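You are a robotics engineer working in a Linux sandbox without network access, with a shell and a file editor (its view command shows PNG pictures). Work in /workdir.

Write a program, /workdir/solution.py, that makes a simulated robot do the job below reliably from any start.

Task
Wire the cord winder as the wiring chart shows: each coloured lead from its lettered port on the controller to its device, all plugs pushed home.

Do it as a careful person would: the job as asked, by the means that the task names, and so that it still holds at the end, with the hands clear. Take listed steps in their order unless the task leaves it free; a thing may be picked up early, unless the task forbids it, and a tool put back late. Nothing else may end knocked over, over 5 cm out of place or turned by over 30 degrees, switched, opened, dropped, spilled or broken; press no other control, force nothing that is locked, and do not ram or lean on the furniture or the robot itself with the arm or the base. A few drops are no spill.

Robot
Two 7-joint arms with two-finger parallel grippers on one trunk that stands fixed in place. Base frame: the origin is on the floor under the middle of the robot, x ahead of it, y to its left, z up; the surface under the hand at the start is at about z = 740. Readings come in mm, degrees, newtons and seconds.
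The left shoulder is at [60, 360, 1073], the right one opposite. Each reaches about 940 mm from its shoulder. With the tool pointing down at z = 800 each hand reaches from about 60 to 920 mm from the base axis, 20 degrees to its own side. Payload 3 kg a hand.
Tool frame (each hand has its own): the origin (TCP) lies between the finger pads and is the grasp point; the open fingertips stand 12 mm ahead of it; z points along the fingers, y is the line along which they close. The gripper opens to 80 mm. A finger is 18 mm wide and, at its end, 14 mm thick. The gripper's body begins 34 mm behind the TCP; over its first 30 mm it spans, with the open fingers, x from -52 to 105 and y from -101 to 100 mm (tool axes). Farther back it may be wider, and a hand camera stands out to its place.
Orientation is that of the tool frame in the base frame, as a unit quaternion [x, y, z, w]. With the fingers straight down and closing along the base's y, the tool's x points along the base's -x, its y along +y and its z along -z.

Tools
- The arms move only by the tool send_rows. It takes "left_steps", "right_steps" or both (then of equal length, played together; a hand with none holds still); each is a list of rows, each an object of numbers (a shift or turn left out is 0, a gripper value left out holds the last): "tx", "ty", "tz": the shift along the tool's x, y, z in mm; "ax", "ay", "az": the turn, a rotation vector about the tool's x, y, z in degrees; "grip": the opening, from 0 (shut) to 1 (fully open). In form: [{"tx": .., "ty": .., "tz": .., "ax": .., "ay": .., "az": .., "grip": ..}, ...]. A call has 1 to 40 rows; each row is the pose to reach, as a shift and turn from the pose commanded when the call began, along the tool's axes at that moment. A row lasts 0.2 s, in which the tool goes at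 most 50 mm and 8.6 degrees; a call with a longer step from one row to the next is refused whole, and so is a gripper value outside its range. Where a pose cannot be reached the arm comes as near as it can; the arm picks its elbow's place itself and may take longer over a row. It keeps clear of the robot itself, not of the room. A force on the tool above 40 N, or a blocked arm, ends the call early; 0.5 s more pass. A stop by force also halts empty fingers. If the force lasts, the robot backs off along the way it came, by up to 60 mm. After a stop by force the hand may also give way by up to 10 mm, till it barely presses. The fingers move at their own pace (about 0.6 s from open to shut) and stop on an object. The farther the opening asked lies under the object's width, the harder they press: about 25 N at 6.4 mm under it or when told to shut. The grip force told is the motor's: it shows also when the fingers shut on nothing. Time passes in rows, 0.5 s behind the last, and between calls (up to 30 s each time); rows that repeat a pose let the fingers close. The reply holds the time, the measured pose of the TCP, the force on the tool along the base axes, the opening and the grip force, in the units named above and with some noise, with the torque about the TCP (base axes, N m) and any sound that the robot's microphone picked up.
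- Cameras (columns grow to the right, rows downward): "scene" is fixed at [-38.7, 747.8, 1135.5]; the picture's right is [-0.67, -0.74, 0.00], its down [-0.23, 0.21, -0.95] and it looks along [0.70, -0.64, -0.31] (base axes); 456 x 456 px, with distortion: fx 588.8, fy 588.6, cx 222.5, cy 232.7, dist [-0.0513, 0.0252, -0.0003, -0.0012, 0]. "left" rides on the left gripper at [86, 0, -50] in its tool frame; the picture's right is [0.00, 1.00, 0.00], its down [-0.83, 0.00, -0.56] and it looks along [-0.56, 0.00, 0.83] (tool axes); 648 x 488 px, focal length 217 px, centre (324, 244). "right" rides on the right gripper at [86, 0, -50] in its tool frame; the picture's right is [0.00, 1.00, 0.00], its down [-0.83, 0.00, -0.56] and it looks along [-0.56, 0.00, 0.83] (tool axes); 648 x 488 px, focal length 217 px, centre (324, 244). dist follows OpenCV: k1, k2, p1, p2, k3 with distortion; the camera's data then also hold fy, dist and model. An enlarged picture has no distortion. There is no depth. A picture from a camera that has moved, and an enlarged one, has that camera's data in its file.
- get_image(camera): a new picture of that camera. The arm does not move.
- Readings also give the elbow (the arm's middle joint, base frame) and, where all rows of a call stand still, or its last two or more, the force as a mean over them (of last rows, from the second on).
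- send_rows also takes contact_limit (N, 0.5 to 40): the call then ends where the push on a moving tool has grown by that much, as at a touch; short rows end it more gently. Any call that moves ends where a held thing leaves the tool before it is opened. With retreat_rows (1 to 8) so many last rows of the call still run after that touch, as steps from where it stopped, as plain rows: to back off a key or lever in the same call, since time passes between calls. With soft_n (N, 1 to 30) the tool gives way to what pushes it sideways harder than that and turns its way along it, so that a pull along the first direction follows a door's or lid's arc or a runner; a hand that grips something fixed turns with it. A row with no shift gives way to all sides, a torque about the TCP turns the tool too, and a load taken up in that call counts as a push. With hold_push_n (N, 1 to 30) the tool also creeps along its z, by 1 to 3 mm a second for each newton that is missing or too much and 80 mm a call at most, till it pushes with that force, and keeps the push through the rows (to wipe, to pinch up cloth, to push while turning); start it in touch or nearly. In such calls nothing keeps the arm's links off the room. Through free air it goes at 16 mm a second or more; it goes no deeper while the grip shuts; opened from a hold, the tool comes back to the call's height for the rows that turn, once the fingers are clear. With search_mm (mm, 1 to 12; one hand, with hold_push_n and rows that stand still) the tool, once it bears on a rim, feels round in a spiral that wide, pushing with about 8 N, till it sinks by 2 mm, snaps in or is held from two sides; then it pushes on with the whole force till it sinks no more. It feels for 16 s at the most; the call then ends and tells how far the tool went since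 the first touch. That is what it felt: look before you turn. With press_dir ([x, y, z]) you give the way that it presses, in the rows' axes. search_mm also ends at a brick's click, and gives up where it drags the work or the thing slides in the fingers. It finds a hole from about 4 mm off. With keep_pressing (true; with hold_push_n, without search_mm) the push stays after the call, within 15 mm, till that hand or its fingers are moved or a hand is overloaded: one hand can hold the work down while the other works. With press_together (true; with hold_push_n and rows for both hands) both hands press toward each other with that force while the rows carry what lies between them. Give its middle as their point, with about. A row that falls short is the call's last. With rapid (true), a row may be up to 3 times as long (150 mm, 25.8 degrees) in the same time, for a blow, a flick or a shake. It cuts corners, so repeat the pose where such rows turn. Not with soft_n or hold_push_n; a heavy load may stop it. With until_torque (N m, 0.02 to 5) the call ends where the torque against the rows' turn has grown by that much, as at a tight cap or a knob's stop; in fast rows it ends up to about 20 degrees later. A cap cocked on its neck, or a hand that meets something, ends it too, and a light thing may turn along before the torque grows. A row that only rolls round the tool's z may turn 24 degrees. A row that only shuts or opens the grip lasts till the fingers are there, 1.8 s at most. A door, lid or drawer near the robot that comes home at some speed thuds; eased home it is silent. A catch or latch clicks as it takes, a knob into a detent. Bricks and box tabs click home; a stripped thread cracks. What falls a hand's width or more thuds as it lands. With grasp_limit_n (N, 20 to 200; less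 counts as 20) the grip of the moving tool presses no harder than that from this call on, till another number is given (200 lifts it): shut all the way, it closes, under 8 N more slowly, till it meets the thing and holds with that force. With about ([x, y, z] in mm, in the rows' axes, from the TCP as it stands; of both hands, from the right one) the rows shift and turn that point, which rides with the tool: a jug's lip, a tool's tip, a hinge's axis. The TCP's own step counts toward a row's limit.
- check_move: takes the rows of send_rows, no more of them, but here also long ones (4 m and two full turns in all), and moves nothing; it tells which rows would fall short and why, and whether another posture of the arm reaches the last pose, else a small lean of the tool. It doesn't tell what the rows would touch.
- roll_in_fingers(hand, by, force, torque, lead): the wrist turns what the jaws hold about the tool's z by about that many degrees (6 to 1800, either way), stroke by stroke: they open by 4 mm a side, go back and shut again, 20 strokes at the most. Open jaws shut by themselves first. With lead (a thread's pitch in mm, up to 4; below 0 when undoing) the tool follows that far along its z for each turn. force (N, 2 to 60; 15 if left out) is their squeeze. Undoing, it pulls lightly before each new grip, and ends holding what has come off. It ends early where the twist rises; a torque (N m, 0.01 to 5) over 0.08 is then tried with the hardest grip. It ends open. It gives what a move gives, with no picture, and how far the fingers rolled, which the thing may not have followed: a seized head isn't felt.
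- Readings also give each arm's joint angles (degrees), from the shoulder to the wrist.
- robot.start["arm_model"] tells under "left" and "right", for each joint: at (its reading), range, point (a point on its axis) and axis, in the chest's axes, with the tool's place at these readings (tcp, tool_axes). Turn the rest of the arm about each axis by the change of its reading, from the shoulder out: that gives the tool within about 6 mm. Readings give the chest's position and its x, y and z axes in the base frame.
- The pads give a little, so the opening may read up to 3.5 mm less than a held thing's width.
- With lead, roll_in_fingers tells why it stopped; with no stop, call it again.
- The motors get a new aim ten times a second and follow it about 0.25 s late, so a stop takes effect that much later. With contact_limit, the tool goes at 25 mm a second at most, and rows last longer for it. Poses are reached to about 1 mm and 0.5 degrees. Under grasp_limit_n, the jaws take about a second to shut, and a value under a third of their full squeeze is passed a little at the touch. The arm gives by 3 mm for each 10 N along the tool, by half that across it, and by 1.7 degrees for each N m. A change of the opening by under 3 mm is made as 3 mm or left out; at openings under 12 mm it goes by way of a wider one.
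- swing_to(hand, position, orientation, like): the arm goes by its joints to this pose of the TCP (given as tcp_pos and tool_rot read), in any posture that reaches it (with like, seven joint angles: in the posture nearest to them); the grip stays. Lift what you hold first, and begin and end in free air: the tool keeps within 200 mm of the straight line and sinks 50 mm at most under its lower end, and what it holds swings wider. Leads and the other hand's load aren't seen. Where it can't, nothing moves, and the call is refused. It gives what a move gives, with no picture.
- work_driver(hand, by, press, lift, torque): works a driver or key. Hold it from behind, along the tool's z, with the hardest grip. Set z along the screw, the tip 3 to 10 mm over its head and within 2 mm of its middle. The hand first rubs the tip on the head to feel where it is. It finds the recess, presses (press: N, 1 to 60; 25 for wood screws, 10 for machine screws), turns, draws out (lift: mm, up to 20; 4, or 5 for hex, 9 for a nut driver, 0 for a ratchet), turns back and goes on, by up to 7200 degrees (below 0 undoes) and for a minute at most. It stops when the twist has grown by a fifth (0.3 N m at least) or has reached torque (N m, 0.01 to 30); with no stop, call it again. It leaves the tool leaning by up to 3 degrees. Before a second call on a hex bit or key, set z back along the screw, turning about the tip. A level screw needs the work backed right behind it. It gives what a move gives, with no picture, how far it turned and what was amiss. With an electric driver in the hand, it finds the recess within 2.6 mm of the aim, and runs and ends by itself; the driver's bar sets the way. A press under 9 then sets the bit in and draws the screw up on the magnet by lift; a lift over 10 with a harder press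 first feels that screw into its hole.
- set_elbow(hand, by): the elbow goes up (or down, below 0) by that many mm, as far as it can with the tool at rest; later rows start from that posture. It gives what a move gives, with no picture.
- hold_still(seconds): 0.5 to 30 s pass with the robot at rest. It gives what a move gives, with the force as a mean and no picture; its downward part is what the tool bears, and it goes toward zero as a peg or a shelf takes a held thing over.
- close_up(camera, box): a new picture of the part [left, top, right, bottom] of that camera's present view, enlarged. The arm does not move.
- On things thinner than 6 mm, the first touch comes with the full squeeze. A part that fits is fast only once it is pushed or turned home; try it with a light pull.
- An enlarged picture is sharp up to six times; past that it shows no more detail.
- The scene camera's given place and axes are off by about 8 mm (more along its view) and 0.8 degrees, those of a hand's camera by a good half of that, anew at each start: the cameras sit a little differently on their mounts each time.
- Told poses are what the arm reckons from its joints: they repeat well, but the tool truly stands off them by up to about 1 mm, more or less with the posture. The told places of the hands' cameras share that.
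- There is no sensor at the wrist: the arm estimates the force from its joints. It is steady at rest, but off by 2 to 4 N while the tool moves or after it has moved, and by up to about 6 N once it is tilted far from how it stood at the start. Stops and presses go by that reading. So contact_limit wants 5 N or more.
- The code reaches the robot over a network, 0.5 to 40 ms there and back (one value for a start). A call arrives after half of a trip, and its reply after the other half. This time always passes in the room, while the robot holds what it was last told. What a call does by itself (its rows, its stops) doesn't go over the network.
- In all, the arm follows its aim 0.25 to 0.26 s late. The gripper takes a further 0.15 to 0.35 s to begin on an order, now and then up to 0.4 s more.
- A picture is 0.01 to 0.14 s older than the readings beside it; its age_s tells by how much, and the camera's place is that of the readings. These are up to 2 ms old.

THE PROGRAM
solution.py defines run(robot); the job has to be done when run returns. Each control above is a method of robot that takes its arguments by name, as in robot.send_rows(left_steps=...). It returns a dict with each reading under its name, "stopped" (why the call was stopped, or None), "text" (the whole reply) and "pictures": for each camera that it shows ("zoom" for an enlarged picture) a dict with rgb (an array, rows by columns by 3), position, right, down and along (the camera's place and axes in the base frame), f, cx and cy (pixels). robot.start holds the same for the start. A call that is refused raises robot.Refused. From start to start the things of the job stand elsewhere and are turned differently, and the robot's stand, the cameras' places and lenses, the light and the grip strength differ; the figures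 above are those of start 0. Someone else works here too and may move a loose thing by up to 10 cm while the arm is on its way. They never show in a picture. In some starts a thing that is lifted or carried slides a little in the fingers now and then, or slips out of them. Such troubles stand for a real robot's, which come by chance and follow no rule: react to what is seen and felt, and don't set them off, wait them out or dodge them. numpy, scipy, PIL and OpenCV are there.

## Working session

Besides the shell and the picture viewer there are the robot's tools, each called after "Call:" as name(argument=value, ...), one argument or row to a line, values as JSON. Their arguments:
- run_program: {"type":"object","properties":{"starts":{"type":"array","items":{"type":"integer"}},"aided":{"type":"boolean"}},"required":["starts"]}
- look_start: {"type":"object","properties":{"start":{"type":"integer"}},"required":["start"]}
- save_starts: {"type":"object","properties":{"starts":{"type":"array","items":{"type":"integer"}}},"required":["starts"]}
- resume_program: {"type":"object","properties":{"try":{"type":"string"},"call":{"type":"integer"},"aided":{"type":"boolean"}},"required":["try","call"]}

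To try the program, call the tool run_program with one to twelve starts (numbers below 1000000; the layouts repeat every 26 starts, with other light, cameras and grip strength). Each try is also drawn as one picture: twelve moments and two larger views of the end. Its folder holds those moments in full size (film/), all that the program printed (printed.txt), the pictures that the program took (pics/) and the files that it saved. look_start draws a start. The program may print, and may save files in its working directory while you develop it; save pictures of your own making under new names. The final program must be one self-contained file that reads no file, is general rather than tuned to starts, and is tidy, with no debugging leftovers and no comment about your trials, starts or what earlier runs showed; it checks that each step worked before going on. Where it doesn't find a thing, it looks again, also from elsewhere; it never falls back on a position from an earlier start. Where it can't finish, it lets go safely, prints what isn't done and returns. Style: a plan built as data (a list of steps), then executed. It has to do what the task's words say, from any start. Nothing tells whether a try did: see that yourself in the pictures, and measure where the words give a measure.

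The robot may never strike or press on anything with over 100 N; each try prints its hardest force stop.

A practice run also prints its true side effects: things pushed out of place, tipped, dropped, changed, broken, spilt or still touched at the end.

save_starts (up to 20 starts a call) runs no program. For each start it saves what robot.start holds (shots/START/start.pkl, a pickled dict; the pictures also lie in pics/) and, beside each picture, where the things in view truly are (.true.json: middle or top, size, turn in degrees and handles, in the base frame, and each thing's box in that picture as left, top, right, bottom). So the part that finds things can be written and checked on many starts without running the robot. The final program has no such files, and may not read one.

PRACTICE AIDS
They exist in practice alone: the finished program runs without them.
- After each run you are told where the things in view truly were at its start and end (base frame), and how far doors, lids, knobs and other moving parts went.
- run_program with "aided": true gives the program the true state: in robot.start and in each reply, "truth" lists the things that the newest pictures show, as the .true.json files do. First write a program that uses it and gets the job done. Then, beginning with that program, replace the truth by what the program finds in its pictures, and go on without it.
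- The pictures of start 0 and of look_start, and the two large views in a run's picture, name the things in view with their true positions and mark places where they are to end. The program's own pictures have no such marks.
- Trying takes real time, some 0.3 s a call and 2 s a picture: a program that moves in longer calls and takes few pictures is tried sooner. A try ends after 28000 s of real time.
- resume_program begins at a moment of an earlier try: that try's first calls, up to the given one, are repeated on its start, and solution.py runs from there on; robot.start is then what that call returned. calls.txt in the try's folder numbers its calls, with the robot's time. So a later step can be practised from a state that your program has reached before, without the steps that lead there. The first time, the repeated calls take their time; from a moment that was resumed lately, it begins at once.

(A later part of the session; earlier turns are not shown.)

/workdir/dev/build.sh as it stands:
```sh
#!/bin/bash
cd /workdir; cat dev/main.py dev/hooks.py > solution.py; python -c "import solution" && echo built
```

```bash
cd /workdir && sed -n 1,520p dev/main.py
```

```text
"""Wire the cord winder: plug each coloured lead into its controller port and its device.

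Lengths are in mm, angles in degrees, forces in N.  A tool pose is (x, y, z, yaw, tilt): the fingers
point down, leaning by `tilt` toward the heading `yaw`, and the hand's camera trails behind them.
"""
import copy
from collections import Counter
from dataclasses import dataclass
from itertools import islice

import cv2
import numpy as np
from scipy import ndimage, optimize, spatial
from scipy.spatial.transform import Rotation

# The wiring chart: port, lead, device.
CHART = [("A", "yellow", "lamp"), ("B", "blue", "counter"), ("C", "red", "motor"), ("D", "white", "sensor")]
LEAD_OF = {socket: lead for port, lead, device in CHART for socket in (port, device)}
OTHER_END = {a: b for port, _, device in CHART for a, b in ((port, device), (device, port))}

# The machine, in its own axes: x into its front, y to the left, origin at the lamp's socket.
SOCKET_Y = {"lamp": 0, "sensor": -120, "A": -231, "B": -277, "C": -323, "D": -369, "counter": -485, "motor": -620}
SOCKET_HEIGHT = 40
HOUSINGS = [  # lowest and highest corner
    ((0, -28, -40), (60, 28, 32)), ((10, -20, 32), (50, 20, 82)),
    ((0, -148, -40), (60, -92, 32)), ((15, -126, 32), (45, -114, 85)),
    ((0, -393, -40), (100, -207, 57)),
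    ((0, -518, -40), (65, -452, 32)), ((5, -512, 32), (60, -458, 53)),
    ((0, -659, -40), (78, -581, 39)), ((12, -647, 39), (66, -593, 106)),
    ((18, -680, -40), (100, 48, -32)),
]

# The leads.
PLUG_RADIUS, PLUG_HALF, SLEEVE_LENGTH = 7.5, 15.0, 10.0
PIN_LENGTH = {"red": 10, "yellow": 10, "blue": 30, "white": 30}
CABLE_SPAN = 470

# The hands.
CAMERA_PLACE = np.array([86.0, 0.0, -50.0])
CAMERA_AXES = Rotation.from_euler("YZ", [-34.17, 90], degrees=True).as_matrix()
UP = np.array([0.0, 0.0, 1.0])
GRASP_TILT = 25
GRASP_OPENING, PINCH_OPENING = 28, 42
GRASP_SETBACK = 7
TRAVEL_HEIGHT, CARRY_HEIGHT = 170, 82
TURNING_ROOM = 140
GIVE = 0.17


class Setback(Exception):
    """A step did not work this time."""


# ---------------------------------------------------------------- geometry

def tool_axes(yaw, tilt):
    return Rotation.from_euler("ZY", [yaw, -tilt], degrees=True).as_matrix() @ np.diag([-1.0, 1.0, -1.0])


def heading(yaw, pitch=0.0):
    yaw, pitch = np.radians(yaw), np.radians(pitch)
    return np.array([np.cos(yaw) * np.cos(pitch), np.sin(yaw) * np.cos(pitch), np.sin(pitch)])


def wrap(angle, middle=0.0):
    return (angle - middle + 180) % 360 - 180 + middle


def shifted(pose, shift):
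    return pose + np.r_[shift, 0, 0]


def at_height(pose, z):
    return np.r_[pose[:2], z, pose[3:]]


def lattice(*axes):
    """All combinations of the given coordinates, one point per row."""
    return np.stack(np.meshgrid(*axes, indexing="ij"), -1).reshape(-1, len(axes)).astype(float)


def ramp(value, zero, one):
    return np.clip((value - zero) / (one - zero), 0, 1)


def climb(score, start, stride):
    """The nearest maximum of score."""
    simplex = np.vstack([start, start + np.eye(len(start)) * stride])
    options = {"initial_simplex": simplex, "xatol": 0.02, "fatol": np.inf}
    return optimize.minimize(lambda x: -score(x), start, method="Nelder-Mead", options=options).x


def fingertip_drop(tilt):
    """How far the lowest corner of the fingers lies under the TCP."""
    return 12.3 * np.cos(np.radians(tilt)) + 9 * np.sin(np.radians(abs(tilt)))


def hand_outline(pose, opening):
    """Points on the lower surfaces of a hand."""
    fingers = lattice([-9, 0, 9], opening / 2 + np.array([0, 7, 14]), [12, 4, -5])
    knuckles = lattice([-9, 9], [opening / 2 + 26], [-20])
    palm = np.vstack([lattice([-x, x], np.arange(0, 101, 10), [z]) for x, z in ((11, -34), (22, -46), (30, -90))])
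    cases = np.vstack([lattice([x], [0, 11, 22], [z]) for x, z in ((-28, -44), (-52, -44), (-52, -62), (-52, -80),
                                                                  (70, -58), (88, -46), (108, -70))])
    half = np.vstack([fingers, knuckles, palm, cases])
    return np.vstack([half, half * [1, -1, 1]]) @ tool_axes(*pose[3:]).T + pose[:3]


@dataclass
class Machine:
    """The row of housings: where its origin is and how it is turned."""
    origin: np.ndarray
    yaw: float

    @property
    def axes(self):
        return np.column_stack([heading(self.yaw), heading(self.yaw + 90), UP])

    @property
    def inward(self):
        return heading(self.yaw)

    def to_base(self, points):
        return np.asarray(points, float) @ self.axes.T + self.origin

    def to_own(self, points):
        return (points - self.origin) @ self.axes

    def socket(self, name):
        return self.to_base([0, SOCKET_Y[name], 0])

    def pose(self, x, y, z, tilt):
        """A tool pose that faces the machine; z is in the base frame."""
        return np.r_[self.to_base([x, y, 0])[:2], z, self.yaw, tilt]


@dataclass
class Plug:
    """A loose plug: the middle of its body and the heading of its pin."""
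    lead: str
    centre: np.ndarray
    yaw: float
    likeness: float = 1.0
    crowded: bool = True

    def distance(self, points):
        """From each point to the plug's surface, its pin and sleeve included."""
        axis, offsets = heading(self.yaw), points - self.centre
        parts = ((-PLUG_HALF + 4, PLUG_HALF - 4, PLUG_RADIUS),
                 (-PLUG_HALF - SLEEVE_LENGTH, PLUG_HALF + PIN_LENGTH[self.lead], 3.5))
        return np.min([np.linalg.norm(offsets - np.clip(offsets @ axis, rear, front)[:, None] * axis, axis=1) - radius
                       for rear, front, radius in parts], axis=0)


# ---------------------------------------------------------------- pictures

class View:
    """A picture from a hand's camera, with the poses of that hand and camera."""

    def __init__(self, picture, hand):
        self.rgb = picture["rgb"].astype(np.float32)
        self.focal = picture["f"]
        self.middle = np.array([picture["cx"], picture["cy"]]) - 0.5
        self.hand = hand.name
        self.tcp, self.tool = hand.frame()
        self.position, self.axes = self.tcp + self.tool @ hand.camera_place, self.tool @ hand.camera_axes

    def swivelled(self, turn):
        """This view with its camera turned about the TCP by a rotation vector in the tool's axes."""
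        view, rotation = copy.copy(self), Rotation.from_rotvec(self.tool @ turn, degrees=True).as_matrix()
        view.position, view.axes = self.tcp + rotation @ (self.position - self.tcp), rotation @ self.axes
        return view

    def project(self, points):
        seen = (points - self.position) @ self.axes
        return seen[..., :2] / np.maximum(seen[..., 2:], 1) * self.focal + self.middle

    def rays(self, pixels):
        rays = np.column_stack([(pixels - self.middle) / self.focal, np.ones(len(pixels))]) @ self.axes.T
        return rays / np.linalg.norm(rays, axis=1, keepdims=True)

    def onto_plane(self, pixels, point, normal):
        rays = self.rays(pixels)
        return self.position + rays * ((point - self.position) @ normal / (rays @ normal))[:, None]

    def sample(self, image, points):
        return sample(image, self.project(points))


def sample(image, pixels):
    return ndimage.map_coordinates(image, [pixels[..., 1], pixels[..., 0]], order=1)


def colour_maps(rgb):
    """How much each pixel looks like each lead, like a black sleeve and like the teal table top."""
    r, g, b = np.moveaxis(rgb + 4, -1, 0)
    red = ramp(1 - g / r, 0.3, 0.55)
    yellow = ramp(1 - b / g, 0.2, 0.5) * (1 - red)
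    blue = ramp(1 - g / b, 0.22, 0.42) * (1 - red)
    grey = ramp(r / g, 0.66, 0.88)
    plain = (1 - yellow) * (1 - blue) * (1 - red)
    table = plain * (1 - grey)
    light = (g * table).sum() / (table.sum() + 1)
    return {"red": red, "yellow": yellow, "blue": blue, "white": plain * grey * ramp(g, 50, 90),
            "black": plain * ramp(r / g, 0.55, 0.75) * ramp(g / max(light, 70), 0.65, 0.45), "table": table}


def find_camera_shift(view):
    """How far the camera sits off its assumed place (tool axes), from the outline of the fully opened pads."""
    edges = [(lattice([8.35], [s * 49.5], np.linspace(-3.2, 9.7, 10)), (0, s, 0)) for s in (1, -1)]
    edges += [(lattice(np.linspace(-7.2, 7, 10), [s * 48.24], [-4.5]), (0, s, 0)) for s in (1, -1)]
    edges += [(lattice([8.35], s * np.linspace(42.5, 47, 5), [10.97]), (0, 0, 1)) for s in (1, -1)]
    edges += [(lattice([-8.6], s * np.linspace(42.4, 46, 5), [-4.54]), (-1, 0, 0)) for s in (1, -1)]
    points = np.vstack([edge for edge, _ in edges]) @ view.tool.T + view.tcp
    outward = np.vstack([np.tile(normal, (len(edge), 1)) for edge, normal in edges]) @ view.tool.T
    brightness = np.minimum(view.rgb.max(2), 160)

    def contrast(shift, image, gap):
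        outline = points - (shift @ view.tool.T)[..., None, :]
        return (view.sample(image, outline + gap * outward) - view.sample(image, outline - gap * outward)).mean(-1)

    shifts = lattice(*[np.arange(-18, 19)] * 3)
    shift = shifts[contrast(shifts, ndimage.gaussian_filter(brightness, 1.5), 1.5).argmax()]
    sharp = ndimage.gaussian_filter(brightness, 0.6)
    for gap in (0.8, 0.4):
        shift = climb(lambda x: contrast(x, sharp, gap), shift, 0.4)
    return shift


def dark_spots(view, size):
    """The middles of dark round spots that are about `size` pixels wide."""
    grey = view.rgb.mean(2)
    surround = cv2.morphologyEx(grey, cv2.MORPH_CLOSE, np.ones((2 * size + 1, 2 * size + 1)))
    darkness = 1 - grey / np.maximum(surround, 20)
    _, labels, stats, _ = cv2.connectedComponentsWithStats((darkness > 0.35).astype(np.uint8))
    spots = [label for label, (_, _, w, h, area) in enumerate(stats)
             if label and 0.14 < area / size ** 2 < 2.5 and area > 0.5 * w * h and max(w, h) < 2.2 * min(w, h)]
    middles = ndimage.center_of_mass(np.clip(darkness - 0.1, 0, 0.5), ndimage.grey_dilation(labels, 3), spots)
    return np.array(middles).reshape(-1, 2)[:, ::-1]


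def find_machine(views, table):
    """Fit the row of sockets to the dark spots in the views: the machine, and a swivel for each camera."""
    row = np.array([[0, y, 0] for y in SOCKET_Y.values()], float)
    spots = [np.vstack([dark_spots(view, 6), [0, 0]]) for view in views]
    points = [view.onto_plane(seen, UP * (table + SOCKET_HEIGHT), UP) for view, seen in zip(views, spots)]
    leeway = np.array([12, 7, 1])
    trees = [spatial.KDTree(seen / leeway) for seen in points]

    def support(yaw):
        offsets = row @ Machine(np.zeros(3), yaw).axes.T
        origins = (np.vstack(points)[:, None] - offsets).reshape(-1, 3)
        gaps = [tree.query((origins[:, None] + offsets) / leeway)[0] for tree in trees]
        votes = sum(np.maximum(1 - gap ** 2, 0).sum(1) for gap in gaps)
        return votes.max(), np.r_[origins[votes.argmax()], yaw, np.zeros(6)]

    def unpack(x):
        return Machine(x[:3], x[3]), {"left": x[4:7], "right": x[7:]}

    def expected(x):
        machine, swivels = unpack(x)
        return np.array([view.swivelled(swivels[view.hand]).project(machine.to_base(row)) for view in views])

    def misfit(x, nearest, matched):
        return np.r_[(expected(x) - nearest)[matched].ravel() / 0.25, x[4:] / 0.3]

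    _, x = max(map(support, np.arange(-15, 16)), key=lambda result: result[0])
    for tolerance in (6, 3, 1.5):
        nearest = np.array([seen[spatial.KDTree(seen).query(wanted)[1]] for wanted, seen in zip(expected(x), spots)])
        matched = np.linalg.norm(expected(x) - nearest, axis=-1) < tolerance
        if (matched.sum(0) >= 2).sum() < 6:
            raise Setback("the row of sockets is not in sight")
        x = optimize.least_squares(misfit, x, args=(nearest, matched), loss="soft_l1").x
    return unpack(x)


def outside_cylinder(view, rays, centre, axis, radius=PLUG_RADIUS, half=PLUG_HALF):
    """By how much each ray misses a cylinder; negative where it hits."""
    offset = view.position - centre
    offset_along, rays_along = offset @ axis, rays @ axis
    offset_across, rays_across = offset - offset_along * axis, rays - rays_along[:, None] * axis
    slant = np.maximum((rays_across ** 2).sum(1), 1e-6)
    depth = -(rays_across @ offset_across) / slant
    distance = np.linalg.norm(offset_across + depth[:, None] * rays_across, axis=1)
    chord = np.sqrt(np.maximum(radius ** 2 - distance ** 2, 0) / slant) * abs(rays_along)
    past_end = abs(offset_along + depth * rays_along) - chord - half
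    return np.maximum(distance - radius, past_end * np.sqrt(slant))


def pixels_round(view, centre, reach):
    """Up to about 100 by 100 pixels that cover the surroundings of a point, and their spacing there."""
    around = view.project(centre + lattice([-reach, reach], [-reach, reach], [-8, 8]))
    low, high = (np.clip(corner, 0, view.rgb.shape[1::-1]) for corner in (around.min(0), around.max(0)))
    stride = max(1, int(max(high - low) / 90))
    pixels = lattice(*[np.arange(int(a), int(b), stride) for a, b in zip(low, high)])
    return pixels, stride * np.linalg.norm(centre - view.position) / view.focal


def share(values, region):
    return values @ region / max(region.sum(), 1)


def fit_plug(view, maps, lead, centre):
    """Fit a lying plug to the patch of colour near `centre`; its rear is the end with the sleeve and the cable."""
    pixels, spacing = pixels_round(view, centre, 40)
    rays, (colour, table, black) = view.rays(pixels), (sample(maps[name], pixels) for name in (lead, "table", "black"))
    weight = colour - table - 0.3 * (1 - colour)

    def outside(x):
        return outside_cylinder(view, rays, np.r_[x[:2], centre[2]], heading(4 * x[2]))

    def cover(x):
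        return weight @ (1 - np.tanh(outside(x) / (0.6 * spacing)))

    x = climb(cover, max((np.r_[centre[:2], yaw / 4] for yaw in range(0, 180, 15)), key=cover), 2.5)
    centre, yaw, miss = np.r_[x[:2], centre[2]], 4 * x[2], outside(x)

    def rearness(axis):
        sleeve = outside_cylinder(view, rays, centre + 20 * axis, axis, 5, 5) < 0
        cable = outside_cylinder(view, rays, centre + 32 * axis, axis, 7, 4) < 0
        return ramp(share(black, sleeve & (miss > 0)), 0, 0.3) + 0.7 * ramp(share(colour, cable & (miss > 2)), 0, 0.15)

    sense = rearness(-heading(yaw)) - rearness(heading(yaw))
    likeness = share(colour, miss < -1) - 1.5 * share(colour, (miss > 3) & (miss < 10)) - ramp(abs(sense), 0.6, 0) / 2
    plug = Plug(lead, centre, wrap(yaw if sense > 0 else yaw + 180), likeness)
    plug.sense = abs(sense)
    return plug


def seated_gap(view, lead, socket, inward):
    """How far the plug in a socket stands off the housing; None if no plug shows there."""
    maps = colour_maps(view.rgb)
    pixels, _ = pixels_round(view, socket - 30 * inward, 35)
    rays, colour, black = view.rays(pixels), sample(maps[lead], pixels), sample(maps["black"], pixels)

    def match(gap):
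        rear = socket - (2 * PLUG_HALF + gap) * inward
        sleeve = outside_cylinder(view, rays, rear - 5 * inward, inward, 3.4, 5) < 0
        body = outside_cylinder(view, rays, rear + PLUG_HALF * inward, inward) < 0
        return share(colour, body & ~sleeve) + share(black - colour, sleeve)

    gap = max(np.arange(-5, 25, 0.5), key=match)
    log("gap", lead, gap, round(match(gap), 2))
    return gap if match(gap) > 1.1 else None


def plugs_in(view, maps, lead, cells):
    """The plugs of one lead that lie on a grid of 1 mm cells."""
    colour = view.sample(maps[lead], cells)
    filled = ndimage.gaussian_filter(colour, 5)
    peaks = np.argwhere((filled > 0.5) & (filled == ndimage.maximum_filter(filled, 31)))
    wide = ndimage.uniform_filter(colour, 51)
    peaks = sorted(map(tuple, peaks), key=lambda peak: wide[peak])[:5]
    return [plug for plug in (fit_plug(view, maps, lead, cells[peak]) for peak in peaks) if plug.likeness > 0.4]


def rim_steps(view, tones, centres, yaw, angles, radius=PLUG_RADIUS - 0.1):
    """The step in colour across upright circles that face along `yaw`, from 0 to 1 at each angle."""
    ring = np.outer(np.cos(np.radians(angles)), heading(yaw + 90)) + np.outer(np.sin(np.radians(angles)), UP)
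    inner, outer = (view.project(centres[..., None, :] + r * ring) for r in (radius - 0.3, radius + 0.3))
    return np.tanh(np.sqrt(sum((sample(tone, outer) - sample(tone, inner)) ** 2 for tone in tones)) / 2.5)


def tones_of(view):
    return [ndimage.gaussian_filter(np.sqrt(channel), 1.5) for channel in np.moveaxis(view.rgb, -1, 0)]


def fit_held_plug(view, lead, yaw, rear):
    """The middle of a held plug's rear face and its pitch, from its rims as seen from behind."""
    tones, axes = tones_of(view), Machine(rear, yaw).axes
    colour = ndimage.gaussian_filter(colour_maps(view.rgb)[lead], 3)
    around, top = np.arange(-215, 36, 6), np.arange(35, 146, 5)
    face = 6 * np.array([heading(yaw + 90, angle) for angle in range(0, 360, 20)])
    sleeve = 3.2 * np.array([heading(yaw + 90, angle) for angle in range(0, 181, 20)]) - 2 * heading(yaw)

    def rear_rim(shift):
        middle = rear + shift @ axes.T
        on_face, on_sleeve = (view.sample(colour, middle[..., None, :] + ring).mean(-1) for ring in (face, sleeve))
        return 0.6 * rim_steps(view, tones, middle, yaw, around).mean(-1) + 0.4 * (on_face - on_sleeve)

    shifts = lattice(np.arange(-12, 12.1, 2), np.arange(-1.5, 1.6, 0.3), np.arange(-8, 8.1, 0.3))
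    shift = climb(lambda x: rear_rim(x * [5, 1, 1]), shifts[rear_rim(shifts).argmax()] / [5, 1, 1], 0.2) * [5, 1, 1]
    clarity, rear = rear_rim(shift), rear + axes @ shift
    pitches = np.arange(-20, 20.1, 0.25)
    fronts = rear + 28.5 * np.array([heading(yaw, pitch) for pitch in pitches])
    arcs = fronts[:, None] + PLUG_RADIUS * np.array([heading(yaw + 90, angle) for angle in top])
    on_rear = view.onto_plane(view.project(arcs.reshape(-1, 3)), rear, axes[:, 0]).reshape(arcs.shape)
    in_sight = ramp(np.linalg.norm(on_rear - rear, axis=-1), PLUG_RADIUS + 0.2, PLUG_RADIUS + 0.6)
    evidence = (in_sight * (rim_steps(view, tones, fronts, yaw, top) - 0.25)).mean(1)
    best = (evidence - 0.005 * abs(pitches)).argmax()
    return rear - 0.75 * heading(yaw, pitches[best]), pitches[best], clarity, evidence[best]


class TableMap:
    """The table in front of the machine as seen from above, one cell per mm, with the loose plugs on it."""
    X, Y = np.arange(-300, 80), np.arange(-920, 300)

    def __init__(self, views, machine, table, obstacles):
        self.machine = machine
        cells = machine.to_base(lattice(self.X, self.Y, [0])).reshape(len(self.X), len(self.Y), 3)
        cells[..., 2] = table + PLUG_RADIUS
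        maps = [self.masked_maps(view, obstacles) for view in views]
        bare, sight = (np.array([view.sample(seen[name], cells - 5 * UP) for view, seen in zip(views, maps)])
                       for name in ("table", "sight"))
        self.bare = np.where(sight > 0.99, bare, bare.max(0)).min(0)
        edge = np.argmax((self.bare > 0.5).mean(1) > 0.4)
        self.edge = self.X[edge]
        found = [plug for view, seen in zip(views, maps) for lead in PIN_LENGTH
                 for plug in plugs_in(view, seen, lead, cells[edge + 2:])]
        self.plugs = []
        for plug in sorted(found, key=lambda plug: -plug.likeness):
            if all(other.lead != plug.lead or np.linalg.norm(other.centre - plug.centre) > 14 for other in self.plugs):
                self.plugs.append(plug)

    def masked_maps(self, view, obstacles):
        mask = np.ones(view.rgb.shape[:2], np.float32)
        for corners in obstacles:
            outline = view.project(self.machine.to_base(lattice(*zip(*corners))))
            cv2.fillConvexPoly(mask, cv2.convexHull(outline.round().astype(np.int32)), 0)
        return {name: image * mask for name, image in colour_maps(view.rgb).items()} | {"sight": mask}

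    def clutter(self, centres, yaw, length, width):
        """The share of a rectangle about each centre that is not bare table."""
        patch = lattice(np.arange(-length / 2, length / 2, 2), np.arange(-width / 2, width / 2, 2), [0])
        cells = self.machine.to_own(centres[..., None, :] + patch @ Machine(centres, yaw).axes.T)
        return 1 - sample(self.bare, cells[..., 1::-1] - [self.Y[0], self.X[0]]).mean(-1)


# ---------------------------------------------------------------- one arm

class Hand:
    """One arm with its gripper and camera."""

    def __init__(self, robot, name):
        self.robot, self.name = robot, name
        self.side = 1 if name == "left" else -1
        self.readings = robot.start
        self.camera_place, self.camera_axes = CAMERA_PLACE, CAMERA_AXES

    def read(self, what):
        return np.array(self.readings[f"{self.name}_{what}"])

    def frame(self):
        return self.read("tcp_pos"), Rotation.from_quat(self.read("tool_rot")).as_matrix()

    def pose(self):
        position, axes = self.frame()
        yaw, tilt = np.degrees([np.arctan2(-axes[0, 1], axes[1, 1]), np.arctan2(-axes[2, 0], -axes[2, 2])])
        return np.r_[position, wrap(yaw, 30), tilt]

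    def rows(self, poses):
        position, axes = self.frame()
        turns = [Rotation.from_matrix(axes.T @ tool_axes(*pose[3:])).as_rotvec(degrees=True) for pose in poses]
        return [dict(zip(("tx", "ty", "tz", "ax", "ay", "az"), map(float, np.r_[(pose[:3] - position) @ axes, turn])))
                for pose, turn in zip(poses, turns)]

    def path(self, waypoints, stride, turn):
        poses = [self.pose()]
        for goal in waypoints:
            change = goal - poses[-1]
            count = int(max(np.linalg.norm(change[:3]) / stride, np.linalg.norm(change[3:]) / turn)) + 1
            poses.extend(np.linspace(poses[-1], goal, count + 1)[1:])
        return poses[1:]

    def send(self, rows, **options):
        self.readings = self.robot.send_rows(**{f"{self.name}_steps": rows}, **options)
        return self.readings["stopped"]

    def move(self, *waypoints, stride=40, opening=None):
        """Go through the waypoints in free air, `stride` mm a row."""
        grip = {} if opening is None else {"grip": opening / 80}
        for _ in range(3):
            poses = self.path(waypoints, stride, 7) + [waypoints[-1]]
            for first in range(0, len(poses), 40):
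                stopped = self.send([row | grip for row in self.rows(poses[first:first + 40])])
                if stopped:
                    raise Setback(stopped)
            miss = abs(self.pose() - waypoints[-1]).max()
            if miss < 1.2:
                return
            if miss > 15:
                break
            waypoints = waypoints[-1:]
        if miss > 3:
            raise Setback(f"the {self.name} arm falls short")

    def feel(self, goal, stride=3, limit=7):
        """Creep toward the goal; True if something was touched on the way."""
        return bool(self.send(self.rows(self.path([goal], stride, 3)), contact_limit=limit))

    def push(self, shift):
        """Move the commanded pose on by a shift, whatever load is on the hand; True if something snapped."""
        steps = np.linspace(0, shift @ self.frame()[1], int(np.linalg.norm(shift) / 2.5) + 2)[1:]
        self.send([dict(zip(("tx", "ty", "tz"), map(float, step))) for step in steps], contact_limit=30)
        return "snap" in self.readings["text"]

    def reaches(self, *waypoints):
        reply = self.robot.check_move(**{f"{self.name}_steps": self.rows(self.path(waypoints, 400, 50))})
        if "fall short" in reply["text"]: log("   unreachable", waypoints[1], reply["text"][:170])
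        return "fall short" not in reply["text"]

    def grip(self, opening, limit=200):
        """Set the fingers and tell how far apart they ended."""
        self.send([{"grip": opening / 80}], grasp_limit_n=limit)
        return float(self.read("width"))

    def look(self, points=None):
        """A picture from this hand, enlarged to the given points if there are any."""
        if points is None:
            reply = self.robot.get_image(camera=self.name)
        else:
            whole = self.robot.start["pictures"][self.name]
            size = np.array(whole["rgb"].shape[1::-1])
            pixels = View(whole, self).project(points)
            half = np.clip((np.ptp(pixels, axis=0) / size).max(), 1 / 6, 0.95) * size / 2
            middle = np.clip((pixels.min(0) + pixels.max(0)) / 2, half, size - half)
            reply = self.robot.close_up(camera=self.name, box=[int(v) for v in np.r_[middle - half, middle + half]])
        return View(next(iter(reply["pictures"].values())), self)
```

```bash
cd /workdir && sed -n 521,1200p dev/main.py
```

```text
# ---------------------------------------------------------------- the job

class Job:
    """The steps of the plan, and what they know of the bench."""

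    def __init__(self, robot):
        self.hands = [Hand(robot, "left"), Hand(robot, "right")]
        self.table = 740.0
        self.machine = self.map = None
        self.seated = set()

    # ----- looking

    def calibrate_cameras(self):
        for hand in self.hands:
            hand.move(np.array([470, hand.side * 280, self.table + 200, 0, 0]), opening=80)
            hand.camera_place = hand.camera_place + find_camera_shift(hand.look())

    def find_sockets(self):
        views = []
        for x, height, tilt in ((540, 150, 25), (470, 200, 10), (570, 180, 15)):
            for hand in self.hands:
                for y in (60, 260):
                    hand.move(np.array([x, hand.side * y, self.table + height, 0, tilt]))
                    views.append(hand.look())
                hand.move(np.array([x - 40, hand.side * 400, self.table + height, 0, tilt / 2]))
                views.append(hand.look())
            try:
                self.machine, swivels = find_machine(views, self.table)
                break
            except Setback:
                continue
        else:
            raise Setback("the row of sockets is not in sight")
        for hand in self.hands:
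            swivel = Rotation.from_rotvec(swivels[hand.name], degrees=True).as_matrix()
            hand.camera_place, hand.camera_axes = swivel @ hand.camera_place, swivel @ hand.camera_axes
        self.table = self.machine.origin[2] - SOCKET_HEIGHT

    def feel_table(self):
        """Find the table's height by a light touch of each hand on a bare spot."""
        self.survey()
        heights = []
        for hand in self.hands:
            spots = self.machine.to_base(lattice(np.arange(self.map.edge + 25, -120, 5),
                                                 -310 + hand.side * np.arange(190, 400, 10), [0]))
            poses = [np.r_[spot[:2], self.table + fingertip_drop(GRASP_TILT), self.machine.yaw, GRASP_TILT]
                     for spot in spots[np.argsort(self.map.clutter(spots, self.machine.yaw, 44, 70))]]
            pose = next(pose for pose in poses if self.fits(pose, GRASP_OPENING, None))
            hand.move(self.hover(pose), shifted(pose, 40 * UP), opening=GRASP_OPENING)
            hand.move(shifted(pose, 8 * UP), stride=10)
            if hand.feel(shifted(pose, -7 * UP), stride=2, limit=6):
                heights.append(hand.pose()[2] - fingertip_drop(hand.pose()[4]))
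            self.rise(hand)
        log("table", self.table, heights)
        if not heights:
            raise Setback("the table was not felt")
        self.table = np.mean([height for height in heights if height < min(heights) + 2])

    def lookout(self, hand):
        return self.machine.pose(-112, -310 + hand.side * 270, self.table + 200, 0)

    def survey(self):
        """Map the table from both lookouts."""
        for hand in sorted(self.hands, key=lambda hand: hand.side * (hand.pose() - self.lookout(hand))[1]):
            if abs(hand.pose() - self.lookout(hand)).max() > 3 or hand.read("width") < 75:
                self.rise(hand)
                hand.move(self.lookout(hand), opening=80)
        self.map = TableMap([hand.look() for hand in self.hands], self.machine, self.table, self.obstacles(0))

    def look_closer(self, hand, plug):
        """Find a plug again from the hand that hovers over it."""
        view = hand.look(plug.centre + lattice([-38, 38], [-38, 38], [0]))
        cells = plug.centre + lattice(np.arange(-30, 31), np.arange(-30, 31), [0]).reshape(61, 61, 3)
        maps = colour_maps(view.rgb)
        found = [seen for seen in plugs_in(view, maps, plug.lead, cells)
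                 if np.linalg.norm(seen.centre - plug.centre) < 15 and abs(wrap(seen.yaw - plug.yaw)) < 25]
        if not found:
            raise Setback(f"the {plug.lead} plug is no longer where it was seen")
        seen = max(found, key=lambda seen: seen.likeness)
        beside = lattice(np.arange(-17, 6), np.r_[-30:-10, 11:31], [-6]) @ Machine(seen.centre, seen.yaw).axes.T
        seen.crowded = (view.sample(maps["table"], seen.centre + beside) < 0.5).mean() > 0.02
        return seen

    # ----- planning

    def obstacles(self, tail=15):
        plugs = [((-2 * PLUG_HALF - SLEEVE_LENGTH - tail, SOCKET_Y[name] - 9, -9), (0, SOCKET_Y[name] + 9, 9))
                 for name in self.seated]
        return HOUSINGS + plugs

    def fits(self, pose, opening, plug):
        """Whether a hand can come down to this pose without touching the machine or any other plug."""
        outline = hand_outline(pose, opening)
        own = self.machine.to_own(outline)
        for low, high in self.obstacles():
            inside = (own > np.subtract(low, [3, 3, 100])) & (own < np.add(high, 3))
            if inside.all(1).any():
                return False
        return all(other.distance(outline).min() > 1.5 for other in self.loose_plugs() if other is not plug)

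    def grasp_pose(self, plug):
        """Fingers on both sides of the body, camera behind it, above any cables: the grip for plugging in."""
        place = plug.centre - GRASP_SETBACK * heading(plug.yaw)
        clearance = 4.2 if plug.crowded else 1.5
        return np.r_[place[:2], self.table + fingertip_drop(GRASP_TILT) + clearance, wrap(plug.yaw, 30), GRASP_TILT]

    def pinch_pose(self, plug, turn, tilt):
        """Fingers on the body's two ends, over the pin and the sleeve: the grip for shifting a plug."""
        yaw = wrap(plug.yaw + turn, 30)
        return np.r_[plug.centre - 16.0 * tool_axes(yaw, tilt)[:, 2], yaw, tilt]

    def hover(self, pose):
        return at_height(pose, self.table + TRAVEL_HEIGHT)

    def seat_pose(self, socket):
        return self.machine.pose(-PLUG_HALF - GRASP_SETBACK, SOCKET_Y[socket], self.machine.origin[2] + 10, GRASP_TILT)

    def hands_for(self, socket, plug):
        middle = (self.machine.socket(socket)[1] + plug.centre[1]) / 2
        return sorted(self.hands, key=lambda hand: -hand.side * middle)

    def loose_plugs(self):
        """The likeliest plugs on the map, as many of each lead as are not plugged in."""
        loose = []
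        for port, lead, device in CHART:
            anchor = self.anchor(lead)
            seen = [plug for plug in self.map.plugs if plug.lead == lead
                    and (anchor is None or np.linalg.norm(plug.centre - anchor) < CABLE_SPAN + 100)]
            loose += seen[:len({port, device} - self.seated)]
        return loose

    def plug_for(self, socket):
        """The loose plug of the socket's lead that lies on the socket's side."""
        plugs = [plug for plug in self.loose_plugs() if plug.lead == LEAD_OF[socket]]
        if not plugs:
            raise Setback(f"no loose {LEAD_OF[socket]} plug is in sight")
        return max(plugs, key=lambda plug: plug.centre[1] * (SOCKET_Y[socket] - SOCKET_Y[OTHER_END[socket]]))

    def socket_for(self, plug):
        return next(name for name in SOCKET_Y if LEAD_OF[name] == plug.lead and name not in self.seated
                    and self.plug_for(name) is plug)

    def anchor(self, lead):
        """Where the lead is held fast, if one of its ends is plugged in."""
        ends = [name for name in self.seated if LEAD_OF[name] == lead]
        return self.machine.socket(ends[0]) - 40 * self.machine.inward if ends else None

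    def slack(self, pose, lead):
        """The pose, moved along the row as far as needed to keep the lead from pulling."""
        anchor = self.anchor(lead)
        if anchor is None:
            return pose
        offset = pose[:3] - anchor
        room = np.sqrt(max(CABLE_SPAN ** 2 - offset[0] ** 2 - offset[2] ** 2, 0))
        return shifted(pose, [0, np.clip(offset[1], -room, room) - offset[1], 0])

    def carry_route(self, grasp, socket):
        lifted = at_height(grasp, self.table + CARRY_HEIGHT)
        clear = shifted(lifted, -max(self.machine.to_own(grasp[:3])[0] + TURNING_ROOM, 0) * self.machine.inward)
        return [shifted(grasp, 20 * UP), *(self.slack(pose, LEAD_OF[socket]) for pose in (lifted, clear)),
                self.machine.pose(-TURNING_ROOM, SOCKET_Y[socket], lifted[2], GRASP_TILT)]

    def grasping_hand(self, socket, place, plug):
        """A hand that can take the plug at this place and bring it to the socket, or None."""
        grasp = self.grasp_pose(place)
        if self.fits(grasp, GRASP_OPENING, plug):
            for hand in self.hands_for(socket, place):
                if hand.reaches(self.hover(grasp), grasp, *self.carry_route(grasp, socket), self.seat_pose(socket)):
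                    return hand
        return None

    def pinches(self, plug):
        """The ways (turn, tilt) in which a plug can be taken by its ends, the best first."""
        ways = [(turn, tilt) for tilt in (15, 25, 33, 5) for turn in (90, -90, 78, -78, 102, -102, 68, -68, 112, -112)
                if self.fits(self.pinch_pose(plug, turn, tilt), PINCH_OPENING, plug)]
        return sorted(ways, key=lambda way: 3 * abs(abs(way[0]) - 90) + abs(self.pinch_pose(plug, *way)[3]) / 4)

    def shut_in(self, socket, own):
        """The other loose plugs that would be hard to get at once this socket is filled."""
        def near(plug):
            x, y, _ = self.machine.to_own(plug.centre)
            return abs(y - SOCKET_Y[socket]) < np.interp(x, [-115, -110, -75, -45], [0, 60, 60, 125])

        return [plug for plug in self.loose_plugs() if plug is not own and near(plug) and self.pinches(plug)]

    def free_places(self, plug, yaws):
        """Places to lay a plug so that it can be grasped, the barest and nearest first."""
        own = self.machine.to_own(plug.centre)
        spots = self.machine.to_base(lattice(np.arange(self.map.edge + 40, -115, 6),
                                             own[1] + np.arange(-140, 141, 10), [own[2]]))
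        anchor = self.anchor(plug.lead)
        if anchor is not None:
            spots = spots[np.linalg.norm(spots - anchor, axis=1) < CABLE_SPAN + 20]
        moves = spots - plug.centre
        effort = 0.5 * np.linalg.norm(moves, axis=1) + 0.5 * abs(moves @ heading(plug.yaw))
        under_cables = sum(120 * ramp(abs(self.machine.to_own(spots)[:, 1] - SOCKET_Y[name]), 80, 30)
                           for name in self.seated)
        costs = np.concatenate([
            700 * self.map.clutter(spots, yaw, 60, 24) + 400 * self.map.clutter(spots, yaw, 44, 64) + effort
            + under_cables + 0.5 * abs(wrap(yaw - plug.yaw)) + 2 * max(abs(wrap(yaw - self.machine.yaw)) - 85, 0)
            for yaw in yaws])
        for index in np.argsort(costs):
            centre, yaw = spots[index % len(spots)], yaws[index // len(spots)]
            settled = [Plug(plug.lead, centre + self.machine.axes @ [10, y, 0], yaw + turn)
                       for y, turn in lattice([-10, 10], [-12, 12])]
            if all(self.fits(self.grasp_pose(place), GRASP_OPENING + 8, plug) for place in settled):
                yield Plug(plug.lead, centre, yaw)

    # ----- moving

    def rise(self, hand):
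        """Up to travel height, by feel, since a cable may have caught on a finger."""
        for sideways in (25, -50, 75, -100):
            if hand.pose()[2] > self.table + TRAVEL_HEIGHT - 5 or not hand.feel(self.hover(hand.pose()), 5, 10):
                return
            log("caught", hand.pose(), hand.read("ft_force"))
            hand.feel(shifted(hand.pose(), [0, sideways, 0]), 5, 10)
        raise Setback(f"the {hand.name} hand is caught")

    def make_room(self, hand, *poses):
        """Take the other hand out of the way of these poses."""
        other = self.hands[self.hands[0] is hand]
        need = max(other.side * (pose[1] - other.pose()[1]) for pose in poses) + 380
        if need > 0:
            other.move(shifted(other.pose(), [-need / 3, other.side * need, 0]))

    def come_down(self, hand, plug, pose_for, opening):
        """Hover over a plug, look again, and lower the open fingers around it."""
        pose = pose_for(plug)
        hand.move(self.hover(pose), shifted(pose, 90 * UP), opening=opening)
        hand.move(shifted(pose, 55 * UP), stride=15)
        seen = self.look_closer(hand, plug)
        pose = pose_for(seen)
        if not self.fits(pose, opening - 2, plug):
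            raise Setback(f"there is no room for the fingers at the {plug.lead} plug")
        hand.move(shifted(pose, 45 * UP), shifted(pose, 20 * UP), stride=10)
        touched = hand.feel(pose)
        log("down", hand.name, plug.lead, "seen", seen.centre, round(seen.yaw), round(seen.likeness, 2), round(seen.sense, 1), "crowded", seen.crowded, "touched", touched, hand.pose() - pose)
        if hand.pose()[2] > pose[2] + 7:
            raise Setback(f"something lies in the way of the fingers at the {plug.lead} plug")
        return seen

    def shift(self, plug):
        """Lift a plug by its ends and lay it where a hand can grasp it."""
        socket = self.socket_for(plug)
        choices = ((hand, way, self.pinch_pose(plug, *way)) for way in self.pinches(plug)[:6]
                   for hand in sorted(self.hands, key=lambda hand: -hand.side * plug.centre[1]))
        hand, way, pinch = next((choice for choice in choices
                                 if choice[0].reaches(self.hover(choice[2]), choice[2])), [None] * 3)
        if hand is None:
            raise Setback(f"the {plug.lead} plug cannot be reached where it lies")
        toward_machine = np.sign(wrap(self.machine.yaw - plug.yaw))
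        for place in islice(self.free_places(plug, plug.yaw + toward_machine * np.array([0, 15, 35, 60, 90])), 40):
            goal = self.pinch_pose(place, *way)
            if self.fits(goal, PINCH_OPENING, plug) and self.grasping_hand(socket, place, plug):
                break
        else:
            raise Setback(f"there is no free place for the {plug.lead} plug")
        log("shift", plug.lead, plug.centre, round(plug.yaw), "to", place.centre, round(place.yaw), way)
        self.make_room(hand, pinch, goal)
        self.come_down(hand, plug, lambda seen: self.pinch_pose(seen, *way), PINCH_OPENING)
        try:
            width = hand.grip(0, limit=20)
            log("pinch width", width)
            if not 26 < width < 34:
                raise Setback(f"the {plug.lead} plug is not between the fingers")
            lifted = shifted(hand.pose(), 50 * UP - 8 * self.machine.inward)
            hand.move(shifted(hand.pose(), 15 * UP - 4 * self.machine.inward), self.slack(lifted, plug.lead),
                      shifted(goal, 50 * UP), shifted(goal, 12 * UP), stride=10)
            hand.feel(shifted(goal, UP))
        finally:
            hand.grip(PINCH_OPENING)

    def grasp(self, hand, plug):
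        self.come_down(hand, plug, self.grasp_pose, GRASP_OPENING)
        width = hand.grip(0)
        log("grasp width", width, hand.read("grip_force"))
        if not 12 < width < 15.8:
            raise Setback(f"the {plug.lead} plug is not alone between the fingers")
        position, axes = hand.frame()
        rear = position + (GRASP_SETBACK - PLUG_HALF) * heading(hand.pose()[3])
        return (np.r_[rear[:2], self.table + PLUG_RADIUS] - position) @ axes

    def aim(self, hand, socket, rear):
        """From just under the socket, see how the plug sits in the fingers; the pose that has it pushed home."""
        inward, hole = self.machine.inward, self.machine.socket(socket)
        length = 2 * PLUG_HALF + PIN_LENGTH[LEAD_OF[socket]]
        place = hole - (length + 18) * inward - 14 * UP - tool_axes(self.machine.yaw, GRASP_TILT) @ rear
        pose = np.r_[place, self.machine.yaw, GRASP_TILT]
        hand.move(at_height(pose, max(hand.pose()[2], pose[2])), pose, stride=12)
        position, axes = hand.frame()
        view = hand.look(np.vstack([position + axes @ rear + lattice([0], [-12, 12], [-14, 12]), hole + 12 * UP]))
        yaw, tilt = hand.pose()[3:]
        seen, pitch, clarity, ev = fit_held_plug(view, LEAD_OF[socket], yaw, position + axes @ rear)
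        size = int(7 * view.focal / np.linalg.norm(hole - view.position))
        spots = view.onto_plane(dark_spots(view, size), hole, inward)
        log("aim", socket, "rear", seen - position - axes @ rear, "pitch", pitch, "clarity %.2f %.2f" % (clarity, ev), "holes", [s - hole for s in spots if np.linalg.norm(s - hole) < 8])
        debug_view(view, seen, yaw, pitch, spots, socket)
        hole = min((spot for spot in spots if np.linalg.norm(spot - hole) < 3), default=hole, key=lambda spot: np.linalg.norm(spot - hole))
        tilt -= pitch
        if clarity < 0.35 or not 17 < tilt < 42:
            raise Setback(f"the {LEAD_OF[socket]} plug sits badly in the fingers")
        rear = (seen - position) @ axes
        return np.r_[hole - 2 * PLUG_HALF * inward - tool_axes(self.machine.yaw, tilt) @ rear, self.machine.yaw, tilt]

    def drive(self, hand, goal):
        """Push toward the machine, then harder by steps, till the plug snaps in; ends unloaded."""
        inward = self.machine.inward
        rest = hand.read("ft_force")
        snapped = hand.push(((goal - hand.pose())[:3] @ inward + 2.5) * inward)
        while True:
            load, past = (rest - hand.read("ft_force")) @ inward, (hand.pose() - goal)[:3] @ inward
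            log("   drive load %.1f past %.1f" % (load, past), hand.read("ft_force") - rest, snapped, (hand.readings["stopped"] or "")[30:70])
            if snapped or hand.readings["stopped"] or load > 26 or past > 4:
                break
            snapped = hand.push(1.5 * inward)
        return hand.push(-GIVE * max(load, 0) * inward) or snapped

    def plug_in(self, hand, socket, home):
        """Lead the held plug's pin into the socket and push; True if it snapped home."""
        inward, pin = self.machine.inward, PIN_LENGTH[LEAD_OF[socket]]
        hand.move(shifted(home, -(pin + 12) * inward), shifted(home, -(pin + 4) * inward), stride=6)
        touched = hand.feel(shifted(home, (4.5 - pin) * inward), stride=2)
        depth = (hand.pose() - home)[:3] @ inward + pin
        log("enter", touched, "depth %.1f" % depth, hand.pose() - home)
        if touched and depth < 1.5:
            raise Setback(f"the pin missed the socket {socket}")
        return self.drive(hand, home)

    def press_home(self, hand, socket):
        """Push on the rear face of a plug that sticks in its socket, with the fingertips astride its sleeve."""
        inward = self.machine.inward
        axes = tool_axes(self.machine.yaw, GRASP_TILT)
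        rear = self.machine.socket(socket) - 2 * PLUG_HALF * inward - 1.5 * UP
        home = np.r_[rear - axes @ [-8.6, 0, 11], self.machine.yaw, GRASP_TILT]
        start = shifted(home, -(PIN_LENGTH[LEAD_OF[socket]] * 0.7 + 6) * inward)
        hand.move(at_height(start, max(hand.pose()[2], start[2])), stride=10, opening=GRASP_OPENING)
        hand.feel(start, stride=5)
        hand.grip(9.5)
        snapped = self.drive(hand, home)
        gap = (home - hand.pose())[:3] @ inward
        log("press", snapped, "gap %.1f" % gap)
        hand.push(-3 * inward)
        self.let_go(hand, GRASP_OPENING)
        return snapped or abs(gap) < 1.5

    def let_go(self, hand, opening):
        hand.grip(opening)
        pose = hand.pose()
        hand.move(shifted(pose, -30 * tool_axes(*pose[3:])[:, 2]), stride=10)

    def put_down(self, hand, plug):
        """After a setback: lay a plug that is still held on a free place, and open the fingers."""
        if 12 < hand.read("width") < 15.8:
            pose = hand.pose()
            back = max(self.machine.to_own(pose[:3])[0] + TURNING_ROOM, 0)
            hand.move(shifted(pose, -min(back, 45) * self.machine.inward), stride=5)
            below = Plug(plug.lead, np.r_[pose[:2], plug.centre[2]], pose[3])
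            place = next(self.free_places(below, [pose[3]]), below)
            goal = shifted(self.grasp_pose(place), UP)
            hand.move(at_height(hand.pose(), self.table + CARRY_HEIGHT), at_height(goal, self.table + CARRY_HEIGHT), shifted(goal, 15 * UP), stride=12)
            hand.feel(goal)
        self.let_go(hand, GRASP_OPENING)

    def connect(self, socket):
        """Bring the right plug to this socket and push it home."""
        moved = set()
        for _ in range(6):
            self.survey()
            plug = self.plug_for(socket)
            hand = self.grasping_hand(socket, plug, plug)
            others = [other for other in self.shut_in(socket, plug) if other.lead not in moved]
            log("==", socket, plug.lead, plug.centre, round(plug.yaw), round(plug.likeness, 2), round(plug.sense, 1), hand and hand.name, "of", len(self.map.plugs), "t", max(h.readings["time"] for h in self.hands), [o.lead for o in others])
            debug_map(self.map, socket)
            if others:
                moved.add(others[0].lead)
                self.shift(others[0])
            elif hand is None:
                self.shift(plug)
            else:
                break
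        else:
            raise Setback(f"the {plug.lead} plug does not stay where it can be grasped")
        self.make_room(hand, self.grasp_pose(plug), self.seat_pose(socket))
        try:
            rear = self.grasp(hand, plug)
        except Setback:
            hand.grip(GRASP_OPENING)
            raise
        try:
            hand.move(*self.carry_route(hand.pose(), socket), stride=15)
            snapped = self.plug_in(hand, socket, self.aim(hand, socket, rear))
        except Setback:
            self.put_down(hand, plug)
            raise
        if snapped:
            self.let_go(hand, GRASP_OPENING)
        else:
            hand.grip(GRASP_OPENING)
            if not self.press_home(hand, socket):
                raise Setback(f"the plug did not go home in {socket}")
        self.seated.add(socket)

    def inspect(self):
        self.survey()
        debug_map(self.map, "end")
        for socket in sorted(self.seated, key=SOCKET_Y.get):
            place = self.machine.socket(socket)
            hand = min(self.hands, key=lambda hand: abs(hand.pose()[1] - place[1]))
            view = hand.look(place + lattice([-70, 10], [-30, 30], [-10, 10]))
            seated_gap(view, LEAD_OF[socket], place, self.machine.inward)


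PLAN = [("calibrate_cameras",), ("find_sockets",), ("feel_table",)] + [
    ("connect", socket) for socket in ("A", "lamp", "C", "B", "sensor", "D", "counter", "motor")] + [("inspect",)]


def run(robot):
    job, todo, setbacks = Job(robot), list(PLAN), Counter()
    while todo:
        step = todo.pop(0)
        try:
            getattr(job, step[0])(*step[1:])
            if step[0] == "find_sockets": log(job.machine, [h.camera_place for h in job.hands])
        except Setback as setback:
            print(*step, "-", str(setback)[:90]); log("SETBACK", *step, setback)
            setbacks[step] += 1
            if setbacks[step] < 3:
                todo.insert(0 if setbacks[step] < 2 else len(todo) - 1, step)
    print("seated:", len(job.seated))
```

```bash
cd /workdir && dev/build.sh && cp dev/main.py dev/main_v2.py
```

```text
built
```

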